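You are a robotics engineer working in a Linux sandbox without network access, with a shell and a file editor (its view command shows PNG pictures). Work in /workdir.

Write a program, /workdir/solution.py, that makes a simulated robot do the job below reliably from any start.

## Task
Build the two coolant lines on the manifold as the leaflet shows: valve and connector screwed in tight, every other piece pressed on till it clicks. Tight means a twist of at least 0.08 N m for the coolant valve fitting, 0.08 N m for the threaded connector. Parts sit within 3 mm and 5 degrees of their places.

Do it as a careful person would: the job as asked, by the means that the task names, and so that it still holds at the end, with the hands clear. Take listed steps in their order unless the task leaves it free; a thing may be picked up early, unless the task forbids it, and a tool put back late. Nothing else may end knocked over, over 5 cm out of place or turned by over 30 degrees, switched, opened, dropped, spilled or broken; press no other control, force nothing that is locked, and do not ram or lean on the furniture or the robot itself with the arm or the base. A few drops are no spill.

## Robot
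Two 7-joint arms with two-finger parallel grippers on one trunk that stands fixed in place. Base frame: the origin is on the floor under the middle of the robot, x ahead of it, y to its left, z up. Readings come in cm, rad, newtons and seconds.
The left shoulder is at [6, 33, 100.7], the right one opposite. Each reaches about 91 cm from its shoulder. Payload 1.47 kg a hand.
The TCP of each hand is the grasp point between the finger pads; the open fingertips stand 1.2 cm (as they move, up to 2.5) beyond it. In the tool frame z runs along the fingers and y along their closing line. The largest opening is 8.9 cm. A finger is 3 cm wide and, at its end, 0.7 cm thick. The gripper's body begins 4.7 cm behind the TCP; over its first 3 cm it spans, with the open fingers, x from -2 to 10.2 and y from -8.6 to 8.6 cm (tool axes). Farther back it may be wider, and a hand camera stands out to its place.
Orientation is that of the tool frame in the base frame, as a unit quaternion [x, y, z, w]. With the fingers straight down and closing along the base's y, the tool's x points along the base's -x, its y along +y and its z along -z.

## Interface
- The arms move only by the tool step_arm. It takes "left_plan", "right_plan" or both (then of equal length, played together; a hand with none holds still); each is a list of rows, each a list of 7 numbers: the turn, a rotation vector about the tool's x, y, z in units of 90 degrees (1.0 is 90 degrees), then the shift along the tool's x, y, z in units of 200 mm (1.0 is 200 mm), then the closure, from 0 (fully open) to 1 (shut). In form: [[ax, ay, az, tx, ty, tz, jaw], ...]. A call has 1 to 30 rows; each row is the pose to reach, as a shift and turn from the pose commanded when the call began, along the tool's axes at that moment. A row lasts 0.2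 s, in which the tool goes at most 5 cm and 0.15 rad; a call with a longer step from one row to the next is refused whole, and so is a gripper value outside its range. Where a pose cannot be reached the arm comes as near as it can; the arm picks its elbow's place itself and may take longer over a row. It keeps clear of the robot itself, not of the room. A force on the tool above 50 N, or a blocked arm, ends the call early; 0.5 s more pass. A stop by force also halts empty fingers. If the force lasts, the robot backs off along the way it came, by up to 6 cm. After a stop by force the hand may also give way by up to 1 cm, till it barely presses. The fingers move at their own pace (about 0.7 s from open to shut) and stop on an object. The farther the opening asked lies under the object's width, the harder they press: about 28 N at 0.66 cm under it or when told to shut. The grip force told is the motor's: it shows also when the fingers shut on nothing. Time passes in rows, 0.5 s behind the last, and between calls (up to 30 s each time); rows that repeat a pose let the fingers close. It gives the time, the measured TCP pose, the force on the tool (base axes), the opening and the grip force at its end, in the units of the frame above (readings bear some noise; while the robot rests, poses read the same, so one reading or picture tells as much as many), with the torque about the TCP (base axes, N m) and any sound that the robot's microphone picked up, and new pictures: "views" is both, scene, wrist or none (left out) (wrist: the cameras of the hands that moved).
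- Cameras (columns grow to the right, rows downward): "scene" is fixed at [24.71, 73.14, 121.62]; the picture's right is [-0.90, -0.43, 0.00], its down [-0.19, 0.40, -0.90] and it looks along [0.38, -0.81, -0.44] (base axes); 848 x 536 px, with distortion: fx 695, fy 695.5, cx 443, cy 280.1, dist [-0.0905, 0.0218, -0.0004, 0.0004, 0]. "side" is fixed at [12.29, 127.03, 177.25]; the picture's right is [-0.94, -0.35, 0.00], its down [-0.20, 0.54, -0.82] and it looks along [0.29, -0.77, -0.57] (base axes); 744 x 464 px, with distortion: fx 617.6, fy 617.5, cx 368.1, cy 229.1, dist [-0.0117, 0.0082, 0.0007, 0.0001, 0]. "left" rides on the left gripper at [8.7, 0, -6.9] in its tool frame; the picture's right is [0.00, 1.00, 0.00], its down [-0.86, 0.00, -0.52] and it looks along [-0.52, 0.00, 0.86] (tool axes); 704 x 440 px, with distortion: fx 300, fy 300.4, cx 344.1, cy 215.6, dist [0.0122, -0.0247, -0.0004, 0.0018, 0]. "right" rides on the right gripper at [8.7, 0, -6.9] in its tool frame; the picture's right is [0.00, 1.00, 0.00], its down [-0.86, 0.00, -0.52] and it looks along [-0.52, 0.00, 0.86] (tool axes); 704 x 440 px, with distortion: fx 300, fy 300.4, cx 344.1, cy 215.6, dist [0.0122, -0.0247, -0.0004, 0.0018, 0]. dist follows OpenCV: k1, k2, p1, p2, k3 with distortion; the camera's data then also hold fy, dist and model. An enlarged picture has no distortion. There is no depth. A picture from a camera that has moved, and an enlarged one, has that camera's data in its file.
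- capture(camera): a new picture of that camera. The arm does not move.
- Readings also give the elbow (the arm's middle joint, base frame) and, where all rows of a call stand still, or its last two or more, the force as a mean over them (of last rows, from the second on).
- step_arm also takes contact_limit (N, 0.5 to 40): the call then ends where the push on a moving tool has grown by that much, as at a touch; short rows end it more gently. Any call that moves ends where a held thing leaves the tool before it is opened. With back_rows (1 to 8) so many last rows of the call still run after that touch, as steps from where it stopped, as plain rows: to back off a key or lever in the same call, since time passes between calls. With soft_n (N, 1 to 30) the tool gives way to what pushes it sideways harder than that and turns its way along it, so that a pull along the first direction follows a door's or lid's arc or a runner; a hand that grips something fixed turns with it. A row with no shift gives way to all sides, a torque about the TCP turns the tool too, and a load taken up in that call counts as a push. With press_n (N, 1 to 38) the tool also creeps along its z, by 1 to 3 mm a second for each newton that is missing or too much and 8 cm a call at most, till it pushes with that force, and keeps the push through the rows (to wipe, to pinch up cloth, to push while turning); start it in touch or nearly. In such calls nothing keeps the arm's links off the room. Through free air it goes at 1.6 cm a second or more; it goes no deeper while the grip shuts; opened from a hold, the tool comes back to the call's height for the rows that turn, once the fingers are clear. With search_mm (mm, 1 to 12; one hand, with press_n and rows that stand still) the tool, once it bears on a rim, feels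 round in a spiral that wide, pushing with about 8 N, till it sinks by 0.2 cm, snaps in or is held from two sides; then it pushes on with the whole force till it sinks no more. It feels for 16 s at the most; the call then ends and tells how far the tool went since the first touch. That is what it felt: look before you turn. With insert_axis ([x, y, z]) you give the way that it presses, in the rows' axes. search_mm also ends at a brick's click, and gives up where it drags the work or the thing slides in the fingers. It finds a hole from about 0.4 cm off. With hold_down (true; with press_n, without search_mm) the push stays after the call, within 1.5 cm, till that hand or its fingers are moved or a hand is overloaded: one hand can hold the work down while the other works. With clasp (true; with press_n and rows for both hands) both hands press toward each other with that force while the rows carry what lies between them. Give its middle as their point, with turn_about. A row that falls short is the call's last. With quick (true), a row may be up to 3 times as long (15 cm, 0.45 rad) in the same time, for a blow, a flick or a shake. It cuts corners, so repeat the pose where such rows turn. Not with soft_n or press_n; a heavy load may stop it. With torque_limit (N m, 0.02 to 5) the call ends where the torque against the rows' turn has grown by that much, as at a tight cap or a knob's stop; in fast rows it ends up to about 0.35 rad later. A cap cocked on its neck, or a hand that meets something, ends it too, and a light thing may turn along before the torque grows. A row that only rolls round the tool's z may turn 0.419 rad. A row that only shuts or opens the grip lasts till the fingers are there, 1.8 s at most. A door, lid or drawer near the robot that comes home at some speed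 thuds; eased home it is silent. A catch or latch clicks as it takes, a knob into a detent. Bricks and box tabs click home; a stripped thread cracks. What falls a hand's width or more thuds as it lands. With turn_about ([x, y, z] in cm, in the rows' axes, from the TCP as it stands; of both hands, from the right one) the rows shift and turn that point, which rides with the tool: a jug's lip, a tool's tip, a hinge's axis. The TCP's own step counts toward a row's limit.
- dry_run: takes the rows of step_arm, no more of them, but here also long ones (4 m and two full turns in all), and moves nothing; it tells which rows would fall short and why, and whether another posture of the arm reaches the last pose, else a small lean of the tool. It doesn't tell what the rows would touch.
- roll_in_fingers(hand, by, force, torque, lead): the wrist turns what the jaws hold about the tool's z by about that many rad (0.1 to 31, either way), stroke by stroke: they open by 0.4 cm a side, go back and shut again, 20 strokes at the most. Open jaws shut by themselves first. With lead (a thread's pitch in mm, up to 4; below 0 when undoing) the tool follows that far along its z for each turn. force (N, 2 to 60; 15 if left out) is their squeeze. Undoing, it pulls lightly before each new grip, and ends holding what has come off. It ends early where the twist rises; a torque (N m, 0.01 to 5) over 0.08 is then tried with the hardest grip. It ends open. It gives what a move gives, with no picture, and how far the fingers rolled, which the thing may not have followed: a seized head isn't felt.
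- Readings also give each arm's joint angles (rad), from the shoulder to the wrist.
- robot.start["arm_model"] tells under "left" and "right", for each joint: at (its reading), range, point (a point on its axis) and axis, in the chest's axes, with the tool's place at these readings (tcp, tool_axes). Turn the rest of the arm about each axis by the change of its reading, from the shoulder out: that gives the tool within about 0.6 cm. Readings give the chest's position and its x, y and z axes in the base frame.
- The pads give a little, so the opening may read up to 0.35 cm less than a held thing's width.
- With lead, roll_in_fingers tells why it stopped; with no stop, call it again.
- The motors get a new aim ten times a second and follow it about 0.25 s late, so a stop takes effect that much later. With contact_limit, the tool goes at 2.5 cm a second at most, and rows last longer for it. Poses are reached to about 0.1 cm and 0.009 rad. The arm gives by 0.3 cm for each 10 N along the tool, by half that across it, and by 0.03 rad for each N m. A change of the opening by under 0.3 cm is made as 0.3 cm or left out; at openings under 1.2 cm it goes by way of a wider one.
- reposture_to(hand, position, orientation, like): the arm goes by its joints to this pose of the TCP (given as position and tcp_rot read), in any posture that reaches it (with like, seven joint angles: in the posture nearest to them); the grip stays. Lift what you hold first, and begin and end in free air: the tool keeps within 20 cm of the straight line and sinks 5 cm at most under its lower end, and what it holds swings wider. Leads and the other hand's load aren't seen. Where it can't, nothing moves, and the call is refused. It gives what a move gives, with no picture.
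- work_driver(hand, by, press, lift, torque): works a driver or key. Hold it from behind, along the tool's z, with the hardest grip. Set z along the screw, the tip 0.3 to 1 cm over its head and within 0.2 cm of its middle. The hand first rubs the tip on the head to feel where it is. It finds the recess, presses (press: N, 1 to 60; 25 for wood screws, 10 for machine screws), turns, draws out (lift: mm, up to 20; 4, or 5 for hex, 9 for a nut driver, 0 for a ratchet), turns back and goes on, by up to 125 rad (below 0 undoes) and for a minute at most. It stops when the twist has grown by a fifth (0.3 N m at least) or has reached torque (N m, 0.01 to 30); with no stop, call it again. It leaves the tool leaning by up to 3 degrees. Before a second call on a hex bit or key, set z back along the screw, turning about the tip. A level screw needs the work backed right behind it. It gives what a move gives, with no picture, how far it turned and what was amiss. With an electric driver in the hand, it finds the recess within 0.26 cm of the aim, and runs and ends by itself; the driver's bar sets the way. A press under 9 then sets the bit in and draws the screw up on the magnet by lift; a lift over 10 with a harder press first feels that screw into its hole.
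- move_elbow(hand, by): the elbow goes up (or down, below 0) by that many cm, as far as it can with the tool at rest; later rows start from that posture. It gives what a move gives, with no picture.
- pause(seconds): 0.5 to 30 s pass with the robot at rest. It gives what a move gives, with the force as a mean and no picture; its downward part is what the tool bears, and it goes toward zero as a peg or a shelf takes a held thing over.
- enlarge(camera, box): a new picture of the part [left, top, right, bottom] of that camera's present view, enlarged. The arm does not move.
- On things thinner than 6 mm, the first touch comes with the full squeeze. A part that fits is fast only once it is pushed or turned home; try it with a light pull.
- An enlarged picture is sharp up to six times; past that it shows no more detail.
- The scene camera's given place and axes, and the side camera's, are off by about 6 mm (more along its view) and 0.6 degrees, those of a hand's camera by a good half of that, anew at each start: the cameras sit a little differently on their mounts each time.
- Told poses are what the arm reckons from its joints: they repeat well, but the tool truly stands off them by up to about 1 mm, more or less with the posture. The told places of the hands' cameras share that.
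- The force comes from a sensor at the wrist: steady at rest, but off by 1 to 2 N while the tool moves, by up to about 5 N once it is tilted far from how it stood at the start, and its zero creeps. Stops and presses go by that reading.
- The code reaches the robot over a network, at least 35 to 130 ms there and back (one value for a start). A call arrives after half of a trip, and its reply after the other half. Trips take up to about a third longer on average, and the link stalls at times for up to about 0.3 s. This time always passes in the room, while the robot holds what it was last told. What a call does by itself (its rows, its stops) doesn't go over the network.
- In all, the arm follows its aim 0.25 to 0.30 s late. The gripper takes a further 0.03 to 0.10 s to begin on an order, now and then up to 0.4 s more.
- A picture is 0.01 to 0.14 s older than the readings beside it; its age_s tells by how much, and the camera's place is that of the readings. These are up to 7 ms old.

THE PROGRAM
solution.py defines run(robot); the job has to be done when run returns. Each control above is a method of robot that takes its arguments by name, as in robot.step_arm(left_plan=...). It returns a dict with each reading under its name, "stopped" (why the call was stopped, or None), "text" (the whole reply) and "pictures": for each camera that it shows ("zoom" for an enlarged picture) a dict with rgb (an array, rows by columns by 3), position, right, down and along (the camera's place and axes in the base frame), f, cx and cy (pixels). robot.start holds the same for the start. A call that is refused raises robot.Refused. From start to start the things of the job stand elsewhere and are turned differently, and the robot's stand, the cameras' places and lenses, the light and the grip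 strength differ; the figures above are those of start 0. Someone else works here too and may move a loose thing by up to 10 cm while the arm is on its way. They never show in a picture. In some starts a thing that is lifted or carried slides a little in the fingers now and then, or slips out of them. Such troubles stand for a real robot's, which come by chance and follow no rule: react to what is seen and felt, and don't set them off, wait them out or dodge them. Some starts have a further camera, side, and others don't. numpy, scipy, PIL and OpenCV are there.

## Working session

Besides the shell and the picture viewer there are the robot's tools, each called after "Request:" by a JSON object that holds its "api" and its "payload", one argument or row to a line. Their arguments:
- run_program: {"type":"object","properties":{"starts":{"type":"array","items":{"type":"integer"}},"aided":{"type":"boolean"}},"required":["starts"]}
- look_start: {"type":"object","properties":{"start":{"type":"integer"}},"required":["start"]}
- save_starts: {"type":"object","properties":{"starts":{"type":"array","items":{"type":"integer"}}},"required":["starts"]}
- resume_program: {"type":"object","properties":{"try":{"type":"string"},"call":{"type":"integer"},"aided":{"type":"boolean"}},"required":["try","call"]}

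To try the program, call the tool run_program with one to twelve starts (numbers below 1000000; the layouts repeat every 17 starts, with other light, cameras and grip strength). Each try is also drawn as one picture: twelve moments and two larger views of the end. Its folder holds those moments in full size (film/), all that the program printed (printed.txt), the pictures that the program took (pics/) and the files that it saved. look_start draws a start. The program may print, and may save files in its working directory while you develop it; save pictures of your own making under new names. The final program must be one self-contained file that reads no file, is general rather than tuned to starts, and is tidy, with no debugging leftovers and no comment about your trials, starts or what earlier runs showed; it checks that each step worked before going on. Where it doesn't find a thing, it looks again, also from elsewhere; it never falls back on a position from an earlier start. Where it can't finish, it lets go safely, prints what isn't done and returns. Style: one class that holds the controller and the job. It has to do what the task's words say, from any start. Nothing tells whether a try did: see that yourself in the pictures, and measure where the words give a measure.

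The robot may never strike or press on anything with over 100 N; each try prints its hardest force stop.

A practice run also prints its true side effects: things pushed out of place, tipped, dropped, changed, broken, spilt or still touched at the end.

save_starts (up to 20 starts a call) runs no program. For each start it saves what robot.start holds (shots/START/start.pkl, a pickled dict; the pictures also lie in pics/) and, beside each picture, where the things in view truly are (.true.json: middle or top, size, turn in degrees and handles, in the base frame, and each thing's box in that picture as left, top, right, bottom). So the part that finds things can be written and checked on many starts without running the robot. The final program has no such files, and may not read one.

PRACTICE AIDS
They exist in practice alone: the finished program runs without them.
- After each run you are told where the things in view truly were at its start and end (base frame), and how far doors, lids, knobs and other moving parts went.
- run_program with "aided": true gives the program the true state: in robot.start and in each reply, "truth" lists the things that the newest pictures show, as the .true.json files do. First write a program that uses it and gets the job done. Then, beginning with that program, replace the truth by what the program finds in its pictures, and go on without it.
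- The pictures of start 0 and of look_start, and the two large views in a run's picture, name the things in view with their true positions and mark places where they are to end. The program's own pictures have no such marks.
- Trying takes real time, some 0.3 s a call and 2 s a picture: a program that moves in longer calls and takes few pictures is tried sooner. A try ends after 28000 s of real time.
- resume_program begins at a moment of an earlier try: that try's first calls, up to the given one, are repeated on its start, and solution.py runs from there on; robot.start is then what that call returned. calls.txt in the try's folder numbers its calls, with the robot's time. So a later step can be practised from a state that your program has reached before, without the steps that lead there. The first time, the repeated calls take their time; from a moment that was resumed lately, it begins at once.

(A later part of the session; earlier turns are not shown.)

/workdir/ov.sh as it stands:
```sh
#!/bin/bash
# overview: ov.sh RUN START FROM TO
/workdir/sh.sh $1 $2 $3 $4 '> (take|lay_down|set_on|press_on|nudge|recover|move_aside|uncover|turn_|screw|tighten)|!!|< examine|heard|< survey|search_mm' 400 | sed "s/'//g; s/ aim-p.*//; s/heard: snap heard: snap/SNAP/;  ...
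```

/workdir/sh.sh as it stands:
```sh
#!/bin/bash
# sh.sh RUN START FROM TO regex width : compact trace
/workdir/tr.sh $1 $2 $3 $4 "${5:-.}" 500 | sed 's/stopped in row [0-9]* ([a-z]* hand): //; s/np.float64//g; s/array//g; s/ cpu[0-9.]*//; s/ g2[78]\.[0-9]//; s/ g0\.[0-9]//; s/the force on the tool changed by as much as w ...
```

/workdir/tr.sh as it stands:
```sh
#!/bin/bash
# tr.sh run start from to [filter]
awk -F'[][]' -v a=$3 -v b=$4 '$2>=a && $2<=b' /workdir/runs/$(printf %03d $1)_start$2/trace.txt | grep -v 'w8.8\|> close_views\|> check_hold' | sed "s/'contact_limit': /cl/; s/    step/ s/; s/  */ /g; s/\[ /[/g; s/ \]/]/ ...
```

```bash
cd /workdir; sed -n 681,1046p src/g_class.py
```

```text
                    return True
        return False

    def uncover(self, part):
        """Moves away a neighbour that hinders the fingers, and tells whether one could be moved."""
        alone = self.ease(part, [])
        eases = {other: self.ease(part, [other]) for other in self.others(part) if distance_between(other, part) < 12}
        return any(self.move_aside(other, part) for other in sorted(eases, key=eases.get) if eases[other] < alone - 0.1)

    def best_push(self, part, hands):
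        """The best way for one of the hands to push a part to where it has more room, or None."""
        heights = with_parts(self.ground, self.others(part) + self.built())
        terrain, plans = make_terrain(heights), []

        def worth(placed):
            ease = max((pinch.merit for pinch in pinches(placed, terrain, False)), default=0)
            return ease + room_around(placed, heights) + 0.05 * min(length(placed.frame[:2, 3]), 14)

        least = worth(part) + 0.3
        gains = [(shift, worth(placed) - least) for shift, placed in slides(part, heights)]
        for aside in (0, 0.6, 1.2, 1.8, 2.4):
            for (shift, gain), side in product(gains, {aside, -aside}):
                tools = pushing_tools(part, shift, side, terrain, self.terrain) if gain > 0 else []
                for hand in hands:
                    plan = self.best_tool(hand, tools, self.terrain)
                    if plan and self.posture(hand, shifted(plan.tool, shift), plan.joints, terrain):
                        plans.append(Record(tool=plan.tool, joints=plan.joints, hand=hand, shift=shift,
                                            value=plan.value + gain - 0.08 * length(shift)))
            if plans:
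                return max(plans, key=lambda plan: plan.value)
        return None

    def nudge(self, part):
        """Pushes a part out of a tight place with the fingertips, and tells whether there was a way."""
        plan = self.plan_closely(part, lambda hands: self.best_push(part, hands))
        if plan is None:
            return False
        hand = plan.hand
        self.grip(hand, 0.0)
        self.move_freely(hand, shifted(plan.tool, 2.5 * Z))
        if not self.glide(hand, plan.tool, 0.25, contact_limit=3):
            self.glide(hand, shifted(plan.tool, plan.shift + 0.5 * unit(plan.shift)), 0.3, contact_limit=5)
            self.glide(hand, shifted(self.tool(hand), -0.3 * unit(plan.shift)))
        self.rise(hand, 4.0)
        self.survey()
        return True

    def lay_out(self):
        """Moves the parts so that each lies ready for its step, while nothing stands in the way yet."""
        dealt_with = []
        for _ in range(16):
            part = next((part for part in self.loose if part not in dealt_with and not self.lies_ready(part)), None)
            if part is None:
                return
            if self.move_aside(part) or not (self.uncover(part) or self.nudge(part)):
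                dealt_with.append(part)

    def fetch(self, step):
        for _ in range(6):
            parts = [part for part in self.loose if part.shape is step.shape]
            if not parts:
                raise Setback(f"the {step.shape.name} is not to be found")
            parts.sort(key=lambda part: length(part.frame[:2, 3]))
            if any(self.take(part, lambda hands: self.fitting_pinch(part, step, hands)) for part in parts):
                return
            if not any(remedy(part) for remedy in (self.move_aside, self.uncover, self.nudge) for part in parts):
                break
        raise Setback(f"the fingers cannot get at the {step.shape.name}")

    def set_on(self, step):
        """Carries the held part to its port or ball, and leaves it standing there."""
        hand, name = self.held.hand, step.shape.name
        plan = self.best_tool(hand, upright_tools(step, self.held.pose, self.held.width, self.terrain), self.terrain, self.joints(hand))
        if plan is None:
            raise Setback(f"the {name} is not held in a way that fits")
        foot = plan.tool @ self.held.pose
        self.hover(hand, plan.tool, plan.joints, 3.0)
        self.move_freely(hand, shifted(plan.tool, 2.5 * Z))
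        self.check_hold()
        options = [tool for tool, _ in upright_tools(step, self.held.pose, self.held.width, self.terrain)]
        goal = min(options, key=lambda tool: length(rot_vector(tool[:3, :3] @ plan.tool[:3, :3].T)), default=None)
        if goal is None or length(rot_vector(goal[:3, :3] @ plan.tool[:3, :3].T)) > 0.6:
            raise Setback(f"the {name} has slid in the fingers")
        clear = 1.9 if step.shape is FLAT_NOZZLE else 1.3
        self.move_freely(hand, shifted(goal, (clear + 0.5) * Z), 0.5)
        self.move_freely(hand, shifted(goal, clear * Z), 0.25)
        clicked = self.seat(step, goal)
        step.part = self.release(max(self.width(hand), np.ptp(step.shape.points @ self.held.pose[1, :3])))
        step.part.frame[:3, 3], step.fast = foot[:3, 3], clicked
        self.remap()
        self.rise(hand, 2.0)

    def seat(self, step, goal):
        """Lowers the held part into its port or onto its ball, and tells whether it clicked.

        A nozzle rides high on its ball till it snaps on, so it is pressed as hard as the grip bears. The pads that
        hold the flat one rub on the bead below, and would pull the hose off if they were drawn back shut.
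        """
        hand, clicks = self.held.hand, self.clicks

        def height():
            return (self.tool(hand) - goal)[2, 3] * (self.clicks == clicks)

        def press(force):
            if step.below and self.clicks == clicks:
                self.settle(hand, force, goal[2, 3] - 0.4)

        self.glide(hand, shifted(goal, -0.25 * Z), 0.1, contact_limit=4)
        if step.shape is not FLAT_NOZZLE:
            for _ in range(2):
                if step.below and height() > SEATED + 0.12:
                    press(SEATING_PUSH)
                    self.wiggle(hand)
            if height() > (0.7 if step.below else 0.22):
                self.feel_in(hand, SEATING_PUSH, 4)
            press(SEATING_PUSH)
            if height() > (0.7 if step.below else 0.45):
                raise Setback(f"the {step.shape.name} did not find its place")
        if step.shape.swivels:
            press(GRIP_BEARS + PADS_RUB * (step.shape is FLAT_NOZZLE))
        self.relax(hand)
        return self.clicks > clicks

    def reach_down(self, frame, headings, opening, turn):
        """Brings a hand above a frame with its fingers along the frame's axis, in one of these headings.

        It has to be able to make a turn, given as a rotation vector, from there.
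        """
        plans = []
        for hand, heading in product(self.hands, headings):
            tool = frame @ pose(rot_z(heading) @ TOOL_DOWN, fingertip(opening) * Z)
            found = [self.posture(hand, turned(tool, rot(share * turn), frame[:3, 3]), terrain=self.terrain)
                     for share in (0, 0.5, 1)]
            if all(found) and abs(found[0].joints - found[2].joints).max() < length(turn) + 0.8:
                plans.append((sum(f.cost for f in found) / 3 + 0.1 * length(found[0].joints - self.joints(hand))
                              - (hand == self.active), hand, tool, found[0].joints))
        if not plans:
            raise Setback("no arm reaches the place from above")
        _, hand, tool, joints = min(plans, key=lambda plan: plan[0])
        self.use(hand)
        self.hover(hand, tool, joints, 3.0)
        self.grip(hand, opening)
        return hand, tool

    def pinch_top(self, step, turn, by_body=False):
        """Takes a part that stands in its place from above: by its crown, or the valve by its body beside the handle."""
        shape, axis = step.shape, step.part.frame[:3, 2]
        (height, width), headings = shape.crown, (0, 180) if shape.wide else range(0, 360, 30)
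        if by_body:
            height, width, headings = 2.4, 2.15, (90, 270)
        hand, tool = self.reach_down(shifted(step.part.frame, height * axis), np.radians(headings), width + 1.35, turn)
        self.move_freely(hand, shifted(tool, (shape.height - height + 0.25) * axis))
        self.move_freely(hand, tool, 0.3)
        self.grip(hand, 0.0)
        if abs(self.width(hand) - width) > 0.3:
            raise Setback(f"the fingers did not close on the {shape.name}")
        return hand, tool

    def turn_in_port(self, step, twist):
        """Lifts a fitting just off its thread, turns it and sets it down again."""
        hand, tool = self.pinch_top(step, twist * Z)
        self.glide(hand, shifted(tool, 0.27 * Z), 0.1)
        self.twist(hand, twist)
        self.glide(hand, shifted(self.tool(hand), -0.5 * Z), 0.08, contact_limit=4)
        self.let_go_of_top(hand)
        step.part.frame = step.part.frame @ pose(rot_z(twist))

    def let_go_of_top(self, hand):
        self.relax(hand)
        self.grip(hand, self.width(hand) + 1.35)
        self.rise(hand, 2.0)

    def screw_in(self, step):
        """Starts a fitting's thread under a light push, and runs it in till a little of it is left."""
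        hand, tool = self.pinch_top(step, -0.8 * Z)
        self.glide(hand, shifted(tool, -0.3 * Z), 0.1)
        self.twist(hand, -0.8)
        self.glide(hand, self.tool(hand))
        self.call("roll_in_fingers", hand=hand, by=THREAD_TURNS * 2 * np.pi - 1.3, force=15, torque=0.06, lead=THREAD_PITCH_MM)
        self.aim[hand], step.part.frame[2, 3] = self.told(hand), step.frame[2, 3]
        self.let_go_of_top(hand)

    def tighten(self, step):
        """Turns a fitting on in small steps till it resists enough, and tells whether it did."""
        hand, twists = self.pinch_top(step, -1.9 * Z)[0], [0.0, 0.0]
        while len(twists) < 22 and np.mean(twists[-2:]) < TIGHT_NM:
            self.twist(hand, -0.1 if max(twists[-2:]) < 0.05 else -0.04)
            twists.append(self.borne(hand)[5])
        tight = np.mean(twists[-2:]) >= TIGHT_NM
        if tight and step.shape is CONNECTOR:
            self.twist(hand, -TIGHTENING, swing=0.04)
        self.let_go_of_top(hand)
        return tight

    def turn_valve_on(self, step, angle):
        """Turns the tight valve further by its body, which bears more twist than its ball."""
        hand = self.pinch_top(step, -angle * Z, by_body=True)[0]
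        self.twist(hand, -angle, swing=0.03)
        self.let_go_of_top(hand)
        step.part.frame = step.part.frame @ pose(rot_z(-angle))

    def press_on(self, step):
        """Takes a part on its ball from above, turns it as it is to stand and, if it is not yet fast, presses it home."""
        stands = step.part.frame
        turn = rot_vector(step.frame[:3, :3] @ stands[:3, :3].T)
        hand = self.pinch_top(step, turn)[0]
        spring = step.fast * step.shape.swivels * (0.015 * unit(turn * [1, 1, 0]) + 0.1 * turn * [1, 1, 0])
        self.lead(hand, turned(self.tool(hand), rot(spring) @ rot(turn), carry(stands, JOINT)))
        step.fast = step.fast or self.push(hand, HARDEST_PUSH)
        self.let_go_of_top(hand)
        step.part.frame = step.frame

    def measure(self, step, steepness):
        """Looks at a step's place, notes how its part stands there and tells how far that is from finished, or None."""
        shape, middle = step.shape, carry(step.frame, step.shape.middle)
        facing = step.part.frame[:3, 1] if shape is VALVE else None
        views = self.close_views(self.nearest_hand(middle), middle, shape.radius + 2.5, steepness, facing)
        others, starts = [part for part in self.built() + self.loose if part is not step.part], [step.part.frame]
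        if shape.swivels:
            starts += [step.frame @ turned(pose(rot_z(twist)), rot(0.35 * lean), JOINT) for lean in (X, -X, Y, -Y)
                       for twist in np.radians([0, 60, 120] if shape.wide else [0])]
        trials = [Record(shape=shape, frame=frame) for frame in starts]
        scores = [refine(trial, views, others, 0.4) for trial in trials]
        seen = inverse(step.frame) @ trials[int(np.argmax(scores))].frame
        offset, tilt = carry(seen, JOINT) - JOINT, angle_between(seen[:3, 2], Z)
        lean = rot(tilt * unit(np.cross(Z, seen[:3, 2])))
        twist = yaw_of(lean.T @ seen[:3, :3])
        if shape is not VALVE:
            twist = shape.wide * ((twist + np.pi / 2) % np.pi - np.pi / 2)
        if max(scores) < 0.3 or length(offset[:2]) > 0.4 or offset[2] > (1.0 if shape.swivels else 0.75) or tilt > (0.7 if shape.swivels else 0.25):
            return None
        stands = turned(pose(rot_z(twist)), lean if shape.swivels else np.eye(3), JOINT)
        step.part.frame = step.frame @ shifted(stands, max(offset[2], 0) * Z)
        self.remap()
        return Record(score=max(scores), aside=length(offset[:2]), high=offset[2], tilt=tilt, twist=twist, askew=np.hypot(tilt, twist))

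    def examine(self, step):
        found = self.measure(step, 0.55) or self.measure(step, 0.85)
        if found is None:
            self.forget(step)
            raise Setback(f"the {step.shape.name} does not stand in its place")
        return found

    def carried_by(self, step):
        return [above for above in self.steps if above.below is step and above.part]

    def forget(self, step):
        step.part, step.fast, step.done = None, False, False
        for above in self.carried_by(step):
            self.forget(above)

    def fasten(self, step):
        """Screws a fitting tight. Its thread takes whole turns, so the valve's handle is first set as it is to end."""
        found = self.examine(step)
        if found.high > 0.25:
            for _ in range(5 if step.shape is VALVE else 0):
                if abs(found.twist - TIGHTENING) > 0.06:
                    self.turn_in_port(step, np.clip(TIGHTENING - found.twist, -2, 2))
                    found = self.examine(step)
            self.screw_in(step)
        step.fast = any(self.tighten(step) for _ in range(4))
        found = self.examine(step)
        for _ in range(2):
            if step.fast and 0.035 < found.twist < 0.5:
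                self.turn_valve_on(step, found.twist)
                found = self.examine(step)
        return found

    def click_on(self, step):
        """Presses a part on till it clicks, and aims a nozzle till it stands as it should."""
        found = self.examine(step)
        for _ in range(5):
            if not step.fast or step.shape.swivels and found.askew > ASKEW:
                self.press_on(step)
                found = self.examine(step)
        return found

    def carry_out(self, step):
        self.step = step
        if step.part is None:
            self.fetch(step)
            self.set_on(step)
        if self.carried_by(step):  # It is pressed home through the part that it carries.
            self.examine(step)
        else:
            found = self.click_on(step) if step.below else self.fasten(step)
            step.fast &= found.high < 0.25
            if not step.fast:
                raise Setback(f"the {step.shape.name} is not home")
            if step.shape.swivels and found.askew > MOST_ASKEW:
                raise Setback(f"the {step.shape.name} stands askew")
        step.done = True

    def work_up_to(self, step):
        """Carries out a step, after any earlier one that has come undone."""
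        step.done = False
        for _ in range(len(self.steps) + 2):
            undone = [other for other in self.steps[:self.steps.index(step) + 1] if not other.done]
            if not undone:
                return
            self.carry_out(undone[0])
        raise Setback("the line keeps coming apart")

    def clear_hand(self):
        """Lays down what is still held, and gets the hand clear of things."""
        hand = self.active
        if self.held and self.width(hand) > 0.5:
            self.glide(hand, self.above(hand, self.tool(hand), 1.0), contact_limit=15)
            spots = free_spots(with_parts(self.ground, self.loose + self.built()), self.held.part.shape)
            self.lay_down(list(product(spots[:4], np.radians(np.arange(0, 360, 45)))))
        self.held = None
        if self.opening[hand] == 0:
            self.grip(hand, self.width(hand) + 2 * PLAY)
        self.glide(hand, self.above(hand, self.tool(hand), 1.0), contact_limit=15)

    def recover(self):
        self.clear_hand()
        self.survey(30.0 - 3 * (self.setbacks % 3))

    def persist(self, action, remedy):
        """Does something, again after a remedy each time it does not work out, and tells whether it did."""
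        for self.setbacks in range(ATTEMPTS):
            try:
                if self.setbacks:
                    remedy()
                action()
                return True
            except Setback as setback:
                print(f"Setback: {setback}.")
        return False

    def prepare(self):
        if self.ends is None:
            self.find_bench()
        for hand in sorted(HANDS, key=lambda hand: -length(self.shoulder(hand))):
            if hand not in self.hands and length(self.shoulder(hand)[:2]) < 78:
                self.calibrate_hand(hand)
        if not self.hands:
            raise Setback("no camera could be calibrated")
        self.set_lane(1.0)
        self.survey()

    def build(self):
        """Carries out the steps, and goes over the nozzles once more at the end, as later work may have moved them."""
        self.persist(self.lay_out, self.recover)
        for step in [step for step in self.steps if not step.done] + [step for step in self.steps if step.shape.swivels]:
            if not self.persist(lambda: self.work_up_to(step), self.recover):
                return

    def withdraw(self):
        if self.held or self.opening[self.active] == 0:
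            self.clear_hand()
        for hand in HANDS:
            self.rest(hand)

    def run(self):
        if self.persist(self.prepare, lambda: self.active and self.clear_hand()):
            self.build()
        if self.active:
            self.persist(self.withdraw, self.clear_hand)
        undone = [step.shape.name for step in self.steps if not step.done]
        print("Not done: " + ", ".join(undone) if undone else "Both coolant lines are built.")


def run(robot):
    CoolantLines(robot).run()
```

```bash
cd /workdir; ./ov.sh 54 3 300 520 200; cat dbg.py
```

```text
[312] < examine valve {0.495, aside: 0.077, high: 0.521, tilt: 0.006, twist: -0.105
[312] > turn_in_port valve
[332] < examine valve {0.569, aside: 0.121, high: 0.52, tilt: 0.004, twist: 0.245
[332] > screw_in valve
[345] > tighten valve
[372] < examine valve {0.606, aside: 0.129, high: 0.13, tilt: 0.006, twist: 0.117
[372] > turn_valve_on valve
[389] < examine valve {0.714, aside: 0.068, high: 0.135, tilt: 0.008, twist: 0.008
[389] > take connector
[407] > set_on connector
[416] s r {press_n: 8, search_mm: 4} p[-1.33 -3.6 5.98] F[-1.7 -0.6 8.8] Tz-0.06 w1.92 the right tool went since the first touch: [0.41, -0.01, -0.41]
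[436] !! Setback: the connector does not stand in its place.
[436] > recover 
[479] < survey [(bra, 0.92), (fla, 0.93), (rou, 0.95), (rou, 0.95), (lon, 0.88), (sho, 0.83)]
[479] !! Setback: the connector is not to be found.
[479] > recover 

# ---- development harness
import pickle,time,traceback
STOP=None; TRIES=6; RESUME=None; EXP=None
import io,zlib
_SH={x.name:x for x in(VALVE,CONNECTOR,SHORT_HOSE,LONG_HOSE,BRANCH,ROUND_NOZZLE,FLAT_NOZZLE)}
_KEYS=('step','white','mount','bench','opening','aim','hands','active','ends','lane','resting','steps','loose','held','ground','clicks','state','idle')
class _P(pickle.Pickler):
    def persistent_id(s,o):
        if o is Record: return 'Record'
        return o.name if isinstance(o,Record) and hasattr(o,'skin') else None
class _U(pickle.Unpickler):
    def persistent_load(s,n): return Record if n=='Record' else _SH[n]
def _save(s):
    d={k:getattr(s,k) for k in _KEYS}; d['state']={k:v for k,v in d['state'].items() if k not in('pictures','text')}
    b=io.BytesIO(); _P(b).dump(d); return zlib.compress(b.getvalue(),1)
def _load(s,b):
    for k,v in _U(io.BytesIO(zlib.decompress(b))).load().items(): setattr(s,k,v)
    s.remap()
    for st in s.steps:
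        if not hasattr(st,'fast'): st.fast=st.done

def tell(s,tag,name):
    import builtins
    h=s.active; s.N[0]+=1; T=s.robot.capture(camera=h)['truth']
    m=f"{tag} {[(t['name'][:5],*t['centre'],t['yaw'],t['tilt']) for t in T if any(n in t['name'] for n in name.split()) and t['centre'][2]>75.5]} w{s.width(h)} F{s.borne(h)}"
    builtins.print(m); s.LOG('TRUTH '+m)
def _wrap(s,name,show=None):
    f=getattr(s,name)
    def g(*a,**k):
        t=time.process_time(); d=' '.join(x.shape.name if hasattr(x,'shape') and hasattr(x.shape,'name') else x for x in a if isinstance(x,str) or isinstance(x,Record))
        name=='lies_ready' or s.LOG(f"> {name} {d}"); s.tag.append(name)
        if name not in('close_views','lies_ready'): s.STATES[s.N[0]]=_save(s)
        try: r=f(*a,**k)
        finally: s.tag.pop()
        if show: s.LOG(f"< {name} {d} {show(r)} cpu{time.process_time()-t:.1f}")
        return r
    setattr(s,name,g)
def run(robot):
    np.set_printoptions(precision=2,suppress=True,linewidth=200)
    if RESUME: robot.start['pictures']={h:robot.capture(camera=h)['pictures'][h] for h in HANDS}
    s=CoolantLines(robot); pics=[]; lines=[]; s.tag=['top']; N=[0]; snaps=[]
    s.STATES={}; s.N=N
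    s.LOG=lambda m: lines.append(f"[{N[0]}] {m}")
    raw=s.call
    def call(c,**k):
        N[0]+=1
        try: r=raw(c,**k)
        except Setback:
            s.LOG(f"refused {c} {k} from {s.joints(k.get('hand','left'))}"); raise
        h=k.get('hand') or k.get('camera') or ('left' if 'left_plan' in k else 'right')
        if c=='enlarge':
            p=dict(r['pictures']['zoom']); p['rgb']=cv2.imencode('.jpg',p['rgb'][:,:,::-1],[1,97,cv2.IMWRITE_JPEG_SAMPLING_FACTOR,0x111111])[1]
            p.update(hand=h,tag='/'.join(s.tag[1:]),w=s.width(h),bench=s.bench[h],mount=s.mount[h],white=s.white[h],n=N[0],tool=s.tool(h),truth=r.get('truth'),
                     parts=[(q.shape.name,q.frame.copy()) for q in s.loose+s.built()],held=s.held and (s.held.part.shape.name,s.held.pose.copy())); pics.append(p)
        elif c!='reposture_to' or r['stopped']:
            ex=[l for l in r['text'].splitlines() if not l.startswith(('left','right','clock','chest'))]
            s.LOG(f"   {c[:4]} {h[0]} { {a:b for a,b in k.items() if a in('contact_limit','press_n','search_mm','torque_limit')} or ''} p{s.tool(h)[:3,3]} F{np.array(r[h+'_ft_force'])@s.bench[h][:3,:3]} Tz{r[h+'_ft_torque'][2]} w{s.width(h)} g{r[h+'_gripper_force']} {' '.join(ex).replace('the force on the tool changed by as much as was asked','TOUCH').split('; the commanded pose')[0][:230]} {' '.join(l for l in ex if 'heard' in l)}")
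        return r
    s.call=call
    rr=s.rows
    def rows(h,steps,**o):
        r=rr(h,steps,**o); e=inverse(s.bench[h])@s.aim[h]; lines[-1]+=f" aim-p{(e-s.tool(h))[:3,3]} n{len(steps)} q{s.joints(h)}"; return r
    s.rows=rows
    ga=s.go_along
    def go_along(h,way):
        k=len(lines); ok=ga(h,way); lines[k:]=[f"[{N[0]}]    go {h[0]} n{len(way)} {'' if ok else 'STRAYED'} p{s.tool(h)[:3,3]} q{s.joints(h)} dq{abs(s.joints(h)-way[-1]).max():.2f}"]; return ok
    s.go_along=go_along
    be=s.bring_elbow
    def bring_elbow(h,J):
        k=len(lines); z=s.state[h+'_elbow'][2]; p=s.tool(h); be(h,J)
        if len(lines)>k: lines[k:]=[f"[{N[0]}]    elbow {s.state[h+'_elbow'][2]-z:.1f} moved{length((p-s.tool(h))[:3,3]):.2f} q{s.joints(h)} dq{abs(s.joints(h)-J).max():.2f}"]
    s.bring_elbow=bring_elbow
    P=lambda p: p and f"{p.hand} merit{p.merit:.2f} val{p.value:.2f} w{p.width:.2f} d{p.depth:.2f} z{p.tool[:3,2]} axis{p.held[:3,2]} foot{p.held[:3,3]}"
    for n in('nudge','move_aside','uncover','turn_valve_on','take','lay_down','set_on','screw_in','tighten','turn_in_port','press_on','recover','close_views','carry_out'): _wrap(s,n)
    _wrap(s,'calibrate_hand',lambda r:[(h,s.bench[h][:3,3]) for h in s.hands])
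    def sv(r): snaps.append((s.ground,[(q.shape.name,q.frame.copy()) for q in s.loose],dict(s.bench),s.lane,list(s.hands))); return [(q.shape.name[:3],round(q.score,2)) for q in s.loose]
    _wrap(s,'survey',sv); _wrap(s,'lies_ready')
    _wrap(s,'check_hold',lambda r:f"axis{s.held.pose[:3,2]} x{s.held.pose[:3,0]} foot{s.held.pose[:3,3]}")
    _wrap(s,'examine',lambda r:{k:round(float(v),3) for k,v in vars(r).items()})
    for n in('fitting_pinch','moving_pinch'):
        def mk(f,n=n):
            def g(*a):
                r=f(*a)
                if s.tag[-1]!='lies_ready': s.LOG(f"  {n} {P(r)}")
                return r
            return g
        setattr(s,n,mk(getattr(s,n)))
    import builtins
    globals()['print']=lambda *a:(s.LOG('!! '+' '.join(map(str,a))),builtins.print(f'[{N[0]}]',*a))
    globals()['ATTEMPTS']=TRIES
    if STOP is not None:
        class Halt(BaseException): pass
        f=s.carry_out
        def co(step):
            if s.steps.index(step)>=STOP: raise Halt()
            f(step)
        s.carry_out=co
    try:
        if RESUME:
            import base64
            _load(s,base64.b64decode(RESUME[1])); N[0]=(globals().get("AT") or RESUME[0])+2
            if EXP: EXP(s,robot)
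            else: s.build(); s.withdraw()
        else: s.run()
    except BaseException as e:
        if type(e).__name__!='Halt': builtins.print(traceback.format_exc()[-900:])
    builtins.print('calls',N[0],'clock',round(s.state['clock']),'cpu',round(time.process_time()))
    open('trace.txt','w').write('\n'.join(lines)); pickle.dump(dict(pics=pics,snaps=snaps,states=s.STATES),open('log.pkl','wb'))
```

```bash
cd /workdir; ./sh.sh 54 3 385 440 . 220; python an.py 54 3 | tr ' ' '\n' | awk -F: '$2>380 && $2<445' | tr '\n' ' '
```

```text
[385] go r n22 p[-3.08 -2.98 8.61] q[0.55 0.7 -0.28 2.41 -0.21 -1.03 -1.36] dq0.01
[388] go r n21 p[-6.49 3.61 9.91] q[0.98 0.4 -0.46 2.15 -0.06 0.33 0.64] dq0.01
[389] < examine valve {'score': 0.714, 'aside': 0.068, 'high': 0.135, 'tilt': 0.008, 'twist': 0.008, 'askew': 0.011}
[389] > carry_out connector
[389] > take connector
[389] fitting_pinch right merit2.47 val2.89 w2.20 d0.59 z[-0.1 -0.15 -0.98] axis[0.98 0. -0.18] foot[-2.43 -0. 2.22]
[391] go r n10 p[3.13 -4.58 7.53] q[0.51 0.72 -0.26 1.55 0.22 0.9 0.1] dq0.02
[394] go r n24 p[9.32 -2.85 8.67] q[0.72 0.81 -0.56 1.56 0.86 0.68 2.19] dq0.01
[395] elbow 1.1 moved0.03 q[0.54 0.75 -0.32 1.58 0.62 0.59 2.3] dq0.26
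[396] fitting_pinch right merit2.22 val2.73 w2.20 d0.49 z[-0.1 -0.14 -0.98] axis[0.98 0. -0.21] foot[-2.4 -0. 2.38]
[399] go r n32 p[8.21 -3.4 8.34] q[0.28 1.07 0.13 0.86 -0.22 1.36 -0.58] dq0.01
[401] s r p[8.19 -3.39 8.24] F[-1.3 0.6 0.5] Tz0.03 w3.44 aim-p[0.07 0.03 0.09] n2 q[0.28 1.07 0.13 0.86 -0.22 1.36 -0.58]
[402] s r {cl8} p[8.16 -3.38 4.95] F[-1.2 0.2 0.3] Tz0.02 w3.44 aim-p[0.1 0.02 0.08] n4 q[0.28 1.11 0.13 0.88 -0.22 1.3 -0.57]
[403] s r {cl3} p[8.3 -3.39 2.85] F[-1. 0.6 0.5] Tz0.03 w3.44 aim-p[-0.04 0.03 -0.02] n10 q[0.28 1.15 0.12 0.87 -0.22 1.27 -0.57]
[404] s r p[8.3 -3.38 2.86] F[-1.2 0.6 0.3] Tz0.03 w2.2 aim-p[-0.04 0.02 -0.03] n2 q[0.28 1.15 0.12 0.87 -0.23 1.27 -0.56]
[405] s r {cl8} p[8.28 -3.38 4.4] F[-1.3 0.4 0.4] Tz0.03 w2.2 aim-p[0.02 0. -0.04] n5 q[0.28 1.12 0.12 0.87 -0.23 1.3 -0.56]
[406] s r {cl8} p[8.33 -3.38 7.89] F[-1. 0.6 0.2] Tz0.02 w2.2 aim-p[-0.05 -0. 0.01] n4 q[0.28 1.08 0.12 0.84 -0.22 1.36 -0.57]
[407] < check_hold axis[0.98 0. -0.21] x[-0. -1. -0.] foot[-2.4 -0. 2.42]
[407] > set_on connector
[409] go r n22 p[-1.88 -3.59 8.94] q[0.74 0.98 -0.14 2.19 0.65 -1.31 0.11] dq0.02
[410] elbow -1.1 moved0.05 q[1.01 1.03 -0.41 2.23 0.69 -1.18 0.32] dq0.03
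[411] s r {cl8} p[-1.89 -3.56 8.42] F[-1.6 0.3 0.7] Tz-0.04 w2.11 aim-p[0.03 -0.03 0.04] n2 q[1.01 1.04 -0.41 2.22 0.7 -1.18 0.33]
[412] < check_hold axis[0.98 0. -0.21] x[-0. -1. -0.] foot[-2.4 -0. 2.42]
[413] s r {cl8} p[-1.86 -3.62 7.81] F[-1.6 0.3 1.1] Tz-0.04 w2.11 aim-p[0. 0.03 -0.05] n3 q[1. 1.07 -0.4 2.21 0.68 -1.19 0.34]
[414] s r {cl8} p[-1.81 -3.6 7.26] F[-1.4 0.2 0.9] Tz-0.03 w2.11 aim-p[-0.05 0.01 0.] n4 q[1. 1.08 -0.4 2.2 0.68 -1.19 0.34]
[415] s r {cl4} p[-1.79 -3.62 6.4] F[-1.4 0.2 1.6] Tz-0.03 w2.11 TOUCH aim-p[0. 0. 0.] n17 q[0.99 1.11 -0.39 2.17 0.71 -1.2 0.34]
[416] s r {'press_n': 8, 'search_mm': 4} p[-1.33 -3.6 5.98] F[-1.7 -0.6 8.8] Tz-0.06 w1.92 the right tool went since the first touch: [0.41, -0.01, -0.41] aim-p[0. 0. 0.] n3 q[0.98 1.14 -0.37 2.12 0.75 -1.2 0.32]
[417] s r p[-1.33 -3.6 5.98] F[-1.7 -0.5 8.9] Tz-0.07 w1.92 aim-p[0. 0. -0.] n2 q[0.98 1.14 -0.37 2.12 0.75 -1.2 0.32]
[418] s r p[-1.34 -3.61 5.99] F[0.4 1.1 3.1] Tz-0.06 w1.92 aim-p[-0. -0.03 0.39] n4 q[0.98 1.14 -0.37 2.13 0.75 -1.2 0.32]
[419] s r p[-1.34 -3.62 5.99] F[0.5 1. 3.4] Tz-0.04 w1.92 aim-p[-0. 0.01 0.] n2 q[0.98 1.14 -0.37 2.13 0.75 -1.2 0.32]
[420] s r p[-1.33 -3.61 5.99] F[-0.6 0.7 1.8] Tz-0.06 w1.92 aim-p[0.08 0.04 0.13] n2 q[0.98 1.14 -0.37 2.13 0.75 -1.2 0.32]
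[421] s r p[-1.33 -3.62 5.99] F[-1.4 0.4 0.8] Tz-0.05 w3.0 aim-p[-0. 0.01 0.] n2 q[0.98 1.14 -0.37 2.13 0.75 -1.2 0.32]
[422] s r {cl8} p[-1.43 -3.62 10.38] F[-1.4 -0. 0.5] Tz0.0 w3.0 aim-p[0.1 0. -0.01] n4 q[1. 0.99 -0.4 2.22 0.72 -1.17 0.28]
[422] > examine connector
[425] go r n14 p[-6.8 -1.1 7.75] q[0.45 0.69 0.05 2.5 0.18 -1.09 1.54] dq0.01
[429] go r n37 p[-0.46 -3.15 12.44] q[0.54 0.46 -0.02 1.92 -1. 0.78 -1.17] dq0.03
[432] go r n8 p[-1.42 -6.65 11.74] q[0.35 0.4 0.02 1.96 -0.51 0.68 -0.9] dq0.01
[435] go r n19 p[-7.21 -5.39 7.35] q[-0.53 0.54 0.77 2.52 -0.1 -0.37 0.25] dq0.01
[436] !! Setback: the connector does not stand in its place.
[436] > recover 
[437] > survey 
[439] go r n11 p[-9.81 -24.18 8.78] q[0.24 0.69 0.27 2.42 1.21 -1.18 -0.13] dq0.02
```

```bash
cd /workdir; cat an.py; python an.py 54 3 | head -c 3000; cat st.py
```

```text
from dev import *
exec(src('src/[a-f]*.py')); exec(src('src/g*.py'))
ALLS=[VALVE,CONNECTOR,SHORT_HOSE,LONG_HOSE,BRANCH,ROUND_NOZZLE,ROUND_NOZZLE,FLAT_NOZZLE]; SH={s.name:s for s in ALLS}
def V(p):
    q=dict(p); q['rgb']=cv2.imdecode(p['rgb'],1)[:,:,::-1]; v=make_view(q,p['white'],p['mount'],p['w'],p['bench']); v.p=p; return v
def parts_of(L): return [Record(shape=SH[n],frame=f) for n,f in L]
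def hshow(H):
    im=cv2.applyColorMap((np.sqrt(np.clip(H,0,12)/12)*255).astype(np.uint8),cv2.COLORMAP_TURBO); im[H<0]=0
    return im[70:280][::-1,::-1]
def draw(v,parts=None):
    im=np.clip(v.rgb*1.6,0,255).astype(np.uint8)[:,:,::-1].copy()
    if parts is None:
        parts=parts_of(v.p['parts'])
        if v.p['held']: parts.append(Record(shape=SH[v.p['held'][0]],frame=v.p['tool']@v.p['held'][1]))
    for p in parts:
        for cc in cv2.findContours(covered(v,[p]),cv2.RETR_LIST,1)[0]: cv2.polylines(im,[cc],True,(255,255,255),1)
    return im
def show(run,s,idx,cols=3,w=500):
    P=log(run,s)['pics']; mont([draw(V(P[i])) for i in idx],cols,w,labels=[f"{i} c{P[i]['n']} {P[i]['tag'][-28:]}" for i in idx])
def listing(run,s):
    print(' '.join(f"{i}:c{p['n']}:{p['tag'].split('/')[-1][:6]}" for i,p in enumerate(log(run,s)['pics']) if p['tag'] not in('survey','calibrate_hand')))
if __name__=='__main__':
    a=sys.argv
    if len(a)==3: listing(int(a[1]),int(a[2]))
    else: show(int(a[1]),int(a[2]),eval(a[3]),*map(int,a[4:]))
32:c117:close_ 33:c121:close_ 34:c123:nudge 35:c133:survey 36:c134:survey 37:c138:survey 38:c139:survey 39:c142:survey 40:c143:survey 41:c148:survey 42:c149:survey 43:c154:survey 44:c155:survey 45:c159:survey 46:c160:survey 47:c166:survey 48:c167:survey 49:c170:survey 50:c171:survey 51:c174:survey 52:c175:survey 53:c179:close_ 54:c182:close_ 55:c185:take 56:c192:check_ 57:c202:close_ 58:c207:close_ 59:c211:take 60:c219:check_ 61:c232:close_ 62:c236:close_ 63:c240:take 64:c247:check_ 65:c259:close_ 66:c263:close_ 67:c266:take 68:c273:check_ 69:c277:check_ 70:c291:close_ 71:c293:close_ 72:c309:close_ 73:c312:close_ 74:c328:close_ 75:c332:close_ 76:c368:close_ 77:c372:close_ 78:c386:close_ 79:c389:close_ 80:c392:close_ 81:c396:close_ 82:c400:take 83:c407:check_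 84:c412:check_ 85:c426:close_ 86:c430:close_ 87:c433:close_ 88:c436:close_ 89:c440:survey 90:c441:survey 91:c445:survey 92:c446:survey 93:c449:survey 94:c450:survey 95:c454:survey 96:c455:survey 97:c459:survey 98:c460:survey 99:c463:survey 100:c464:survey 101:c470:survey 102:c471:survey 103:c474:survey 104:c475:survey 105:c478:survey 106:c479:survey 107:c483:survey 108:c484:survey 109:c487:survey 110:c488:survey 111:c491:survey 112:c492:survey 113:c496:survey 114:c497:survey 115:c504:survey 116:c505:survey 117:c509:survey 118:c510:survey 119:c513:survey 120:c514:survey 121:c517:survey 122:c518:survey 123:c522:survey 124:c523:survey 125:c527:survey 126:c528:survey 127:c532:survey 128:c533:survey 129:c536:survey 130:c537:survey 131:c542:survey 132:c543:survey 133:c548:survey 134:c549:survey 135:c553:survey 136:c554:survey 137:c561:survey 138:c562:survey 139:c565:survey 140:c566:survey 141:c569:survey 142:c570:survey
from an import *
exec(open('dbg.py').read())
def load(run,s,n):
    c=CoolantLines(Mock(start(s%17),globals())); _load(c,log(run,s)['states'][n]); return c
```

```bash
cd /workdir; python an.py 54 3 '[80,81,82,83,84,85,86,87,88]' 3 520
```

```text
(no output)
```

View /workdir/v/a.png

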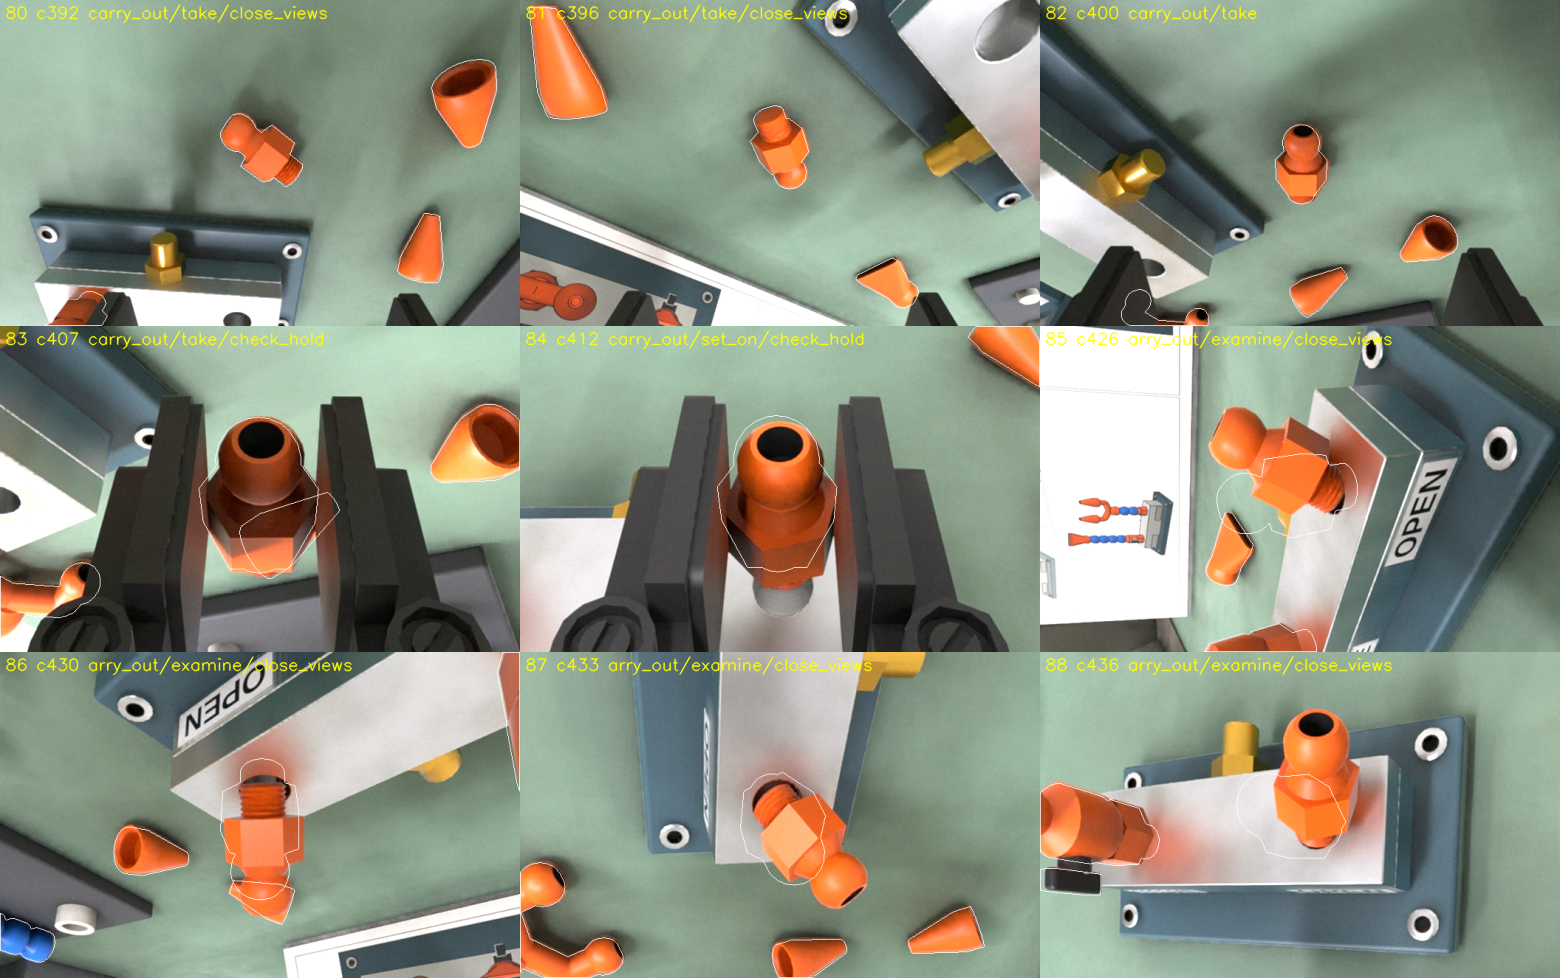

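```bash
cd /workdir; ./ov.sh 54 9 100 900 170 | head -90
```

```text
[100] > move_aside flat nozzle
[100] > take flat nozzle
[115] > lay_down 
[120] > move_aside round nozzle
[120] > take round nozzle
[141] > lay_down 
[148] > move_aside connector
[148] > uncover connector
[148] > move_aside long hose connector
[148] > take long hose
[163] > lay_down 
[169] > move_aside connector
[169] > take connector
[186] > lay_down 
[194] > take valve
[211] > set_on valve
[211] !! Setback: the valve is not held in a way that fits.
[211] > recover 
[212] > lay_down 
[263] < survey [(fla, 0.91), (rou, 0.92), (con, 0.84), (val, 0.69), (rou, 0.73), (bra, 0.5), (lon, 0.7), (sho, 0.77)]
[263] > take valve
[263] > move_aside valve
[263] > take valve
[281] > lay_down 
[288] > take valve
[295] > move_aside valve
[295] > take valve
[312] > lay_down 
[317] > take valve
[317] > move_aside valve
[317] > take valve
[333] > lay_down 
[338] > take valve
[357] > set_on valve
[376] < examine valve {0.565, aside: 0.13, high: 0.322, tilt: 0.037, twist: -2.109
[376] > turn_in_port valve
[393] < examine valve {0.481, aside: 0.143, high: 0.481, tilt: 0.013, twist: -0.26
[393] > turn_in_port valve
[412] < examine valve {0.527, aside: 0.077, high: 0.29, tilt: 0.025, twist: 0.269
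[412] > screw_in valve
[424] > tighten valve
[452] < examine valve {0.498, aside: 0.06, high: -0.1, tilt: 0.026, twist: 0.156
[452] > turn_valve_on valve
[469] < examine valve {0.482, aside: 0.122, high: 0.01, tilt: 0.021, twist: 0.029
[469] > take connector
[476] !! Setback: the connector is not where it was.
[476] > recover 
[525] < survey [(fla, 0.89), (rou, 0.88), (con, 0.86), (rou, 0.68), (bra, 0.51), (lon, 0.68), (sho, 0.78)]
[525] > take connector
[525] > move_aside connector
[525] > take connector
[546] > lay_down 
[551] > take connector
[557] > move_aside connector
[557] > take connector
[574] > lay_down 
[579] > take connector
[585] > move_aside connector
[585] > take connector
[605] > lay_down 
[612] > take connector
[618] > move_aside connector
[618] > take connector
[638] > lay_down 
[643] > take connector
[650] > move_aside connector
[650] > take connector
[666] > lay_down 
[671] > take connector
[677] > move_aside connector
[677] > take connector
[697] > lay_down 
[703] !! Setback: the fingers cannot get at the connector.
[703] > recover 
[764] < survey [(fla, 0.9), (rou, 0.86), (bra, 0.57), (rou, 0.66), (con, 0.64), (lon, 0.71), (sho, 0.75)]
[764] > take connector
[764] > move_aside connector
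[764] > take connector
[781] > lay_down 
[787] > take connector
[793] > move_aside connector
[793] > take connector
[810] > lay_down 
[815] > take connector
[821] > move_aside connector
[821] > take connector
[838] > lay_down 
[844] > take connector
[850] > move_aside connector
[850] > take connector
```

```bash
cd /workdir; ./ov.sh 54 10 100 900 170 | head -60; ./sh.sh 54 10 100 300 'pinch|TOUCH|!!|check_hold' 220
```

```text
[108] < survey [(bra, 0.85), (fla, 0.91), (val, 0.77), (rou, 0.92), (rou, 0.87), (con, 0.85), (lon, 0.8), (sho, 0.83)]
[108] > move_aside branch
[108] > uncover branch
[108] > nudge branch
[174] < survey [(bra, 0.86), (fla, 0.93), (val, 0.78), (rou, 0.91), (rou, 0.91), (con, 0.83), (lon, 0.8), (sho, 0.83)]
[174] > move_aside branch
[174] > take branch
[194] > lay_down 
[200] > move_aside valve
[200] > take valve
[200] > take valve
[200] > take valve
[218] > lay_down 
[226] > move_aside connector
[226] > uncover connector
[226] > nudge connector
[287] < survey [(bra, 0.9), (fla, 0.89), (val, 0.82), (rou, 0.92), (rou, 0.89), (con, 0.84), (lon, 0.8), (sho, 0.86)]
[287] > move_aside connector
[287] > take connector
[306] > lay_down 
[311] > take valve
[332] !! Setback: the fingers met something beside the valve.
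[332] > recover 
[378] < survey [(bra, 0.86), (fla, 0.92), (rou, 0.93), (val, 0.81), (rou, 0.89), (con, 0.86), (lon, 0.82), (sho, 0.85)]
[378] > take valve
[395] !! Setback: the fingers met something beside the valve.
[395] > recover 
[441] < survey [(bra, 0.87), (fla, 0.92), (rou, 0.9), (rou, 0.89), (val, 0.77), (con, 0.84), (sho, 0.87), (lon, 0.53)]
[441] > take valve
[464] !! Setback: the fingers met something beside the valve.
[464] > recover 
[512] < survey [(bra, 0.88), (fla, 0.91), (rou, 0.92), (rou, 0.91), (val, 0.8), (con, 0.85), (lon, 0.79), (sho, 0.85)]
[512] > take valve
[531] !! Setback: the fingers met something beside the valve.
[535] !! Not done: valve, connector, short hose, branch, round nozzle, round nozzle, long hose, flat nozzle
[127] s l {cl5} p[14.54 14.67 3.8] F[-1.4 -0.4 0.2] Tz0.03 w0.0 g22.1 TOUCH aim-p[0. 0. 0.] n30 q[0.05 1.09 0.22 1.12 -0.44 0.58 -1.14]
[174] moving_pinch left merit1.08 val0.57 w1.50 d0.36 z[0.47 0.47 -0.74] axis[-0.8 0. -0.61] foot[2.26 2. 4.45]
[184] moving_pinch left merit1.05 val0.77 w1.50 d0.35 z[0.48 0.47 -0.74] axis[-0.79 0. -0.61] foot[2.23 2. 4.49]
[194] < check_hold axis[-0.79 0. -0.61] x[0. 1. 0.] foot[2.15 2. 4.53]
[198] s l {cl2.5} p[-9.04 17.62 2.99] F[-0.1 -0.8 -1.3] Tz0.1 w1.48 TOUCH aim-p[0. 0. 0.] n10 q[0.69 0.66 -0.43 2.47 0.05 -0.65 0.39]
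[200] moving_pinch None
[200] moving_pinch None
[200] moving_pinch left merit2.44 val2.32 w5.40 d0.74 z[0.03 -0.17 -0.98] axis[-0. -1. 0.] foot[-0.76 2.7 1.43]
[207] moving_pinch left merit2.34 val2.23 w5.40 d0.66 z[0.03 -0.17 -0.98] axis[0. -1. -0.] foot[-0.77 2.7 1.51]
[218] < check_hold axis[0. -1. -0.] x[-0.06 -0. 1.] foot[-0.84 2.7 1.52]
[224] s l {cl2.5} p[7.17 21.43 3.64] F[0. 0. 0.5] Tz0.02 w5.4 TOUCH aim-p[0. 0. 0.] n10 q[0.26 1.03 -0.29 1.11 0.32 1.03 1.51]
[241] s r {cl5} p[6.8 -20.66 3.59] F[-0.5 -0.7 0.4] Tz0.0 w0.0 g22.7 TOUCH aim-p[0. 0. 0.] n30 q[0.21 1.09 0.09 0.97 -0.1 1.08 -0.09]
[287] moving_pinch right merit1.21 val0.92 w2.19 d0.46 z[0.31 0.39 -0.87] axis[-0.85 0. -0.52] foot[-0.18 0. 2.3]
[296] moving_pinch right merit1.46 val1.36 w2.20 d0.53 z[0.31 0.4 -0.87] axis[-0.86 -0. -0.51] foot[0.1 0. 2.53]
```

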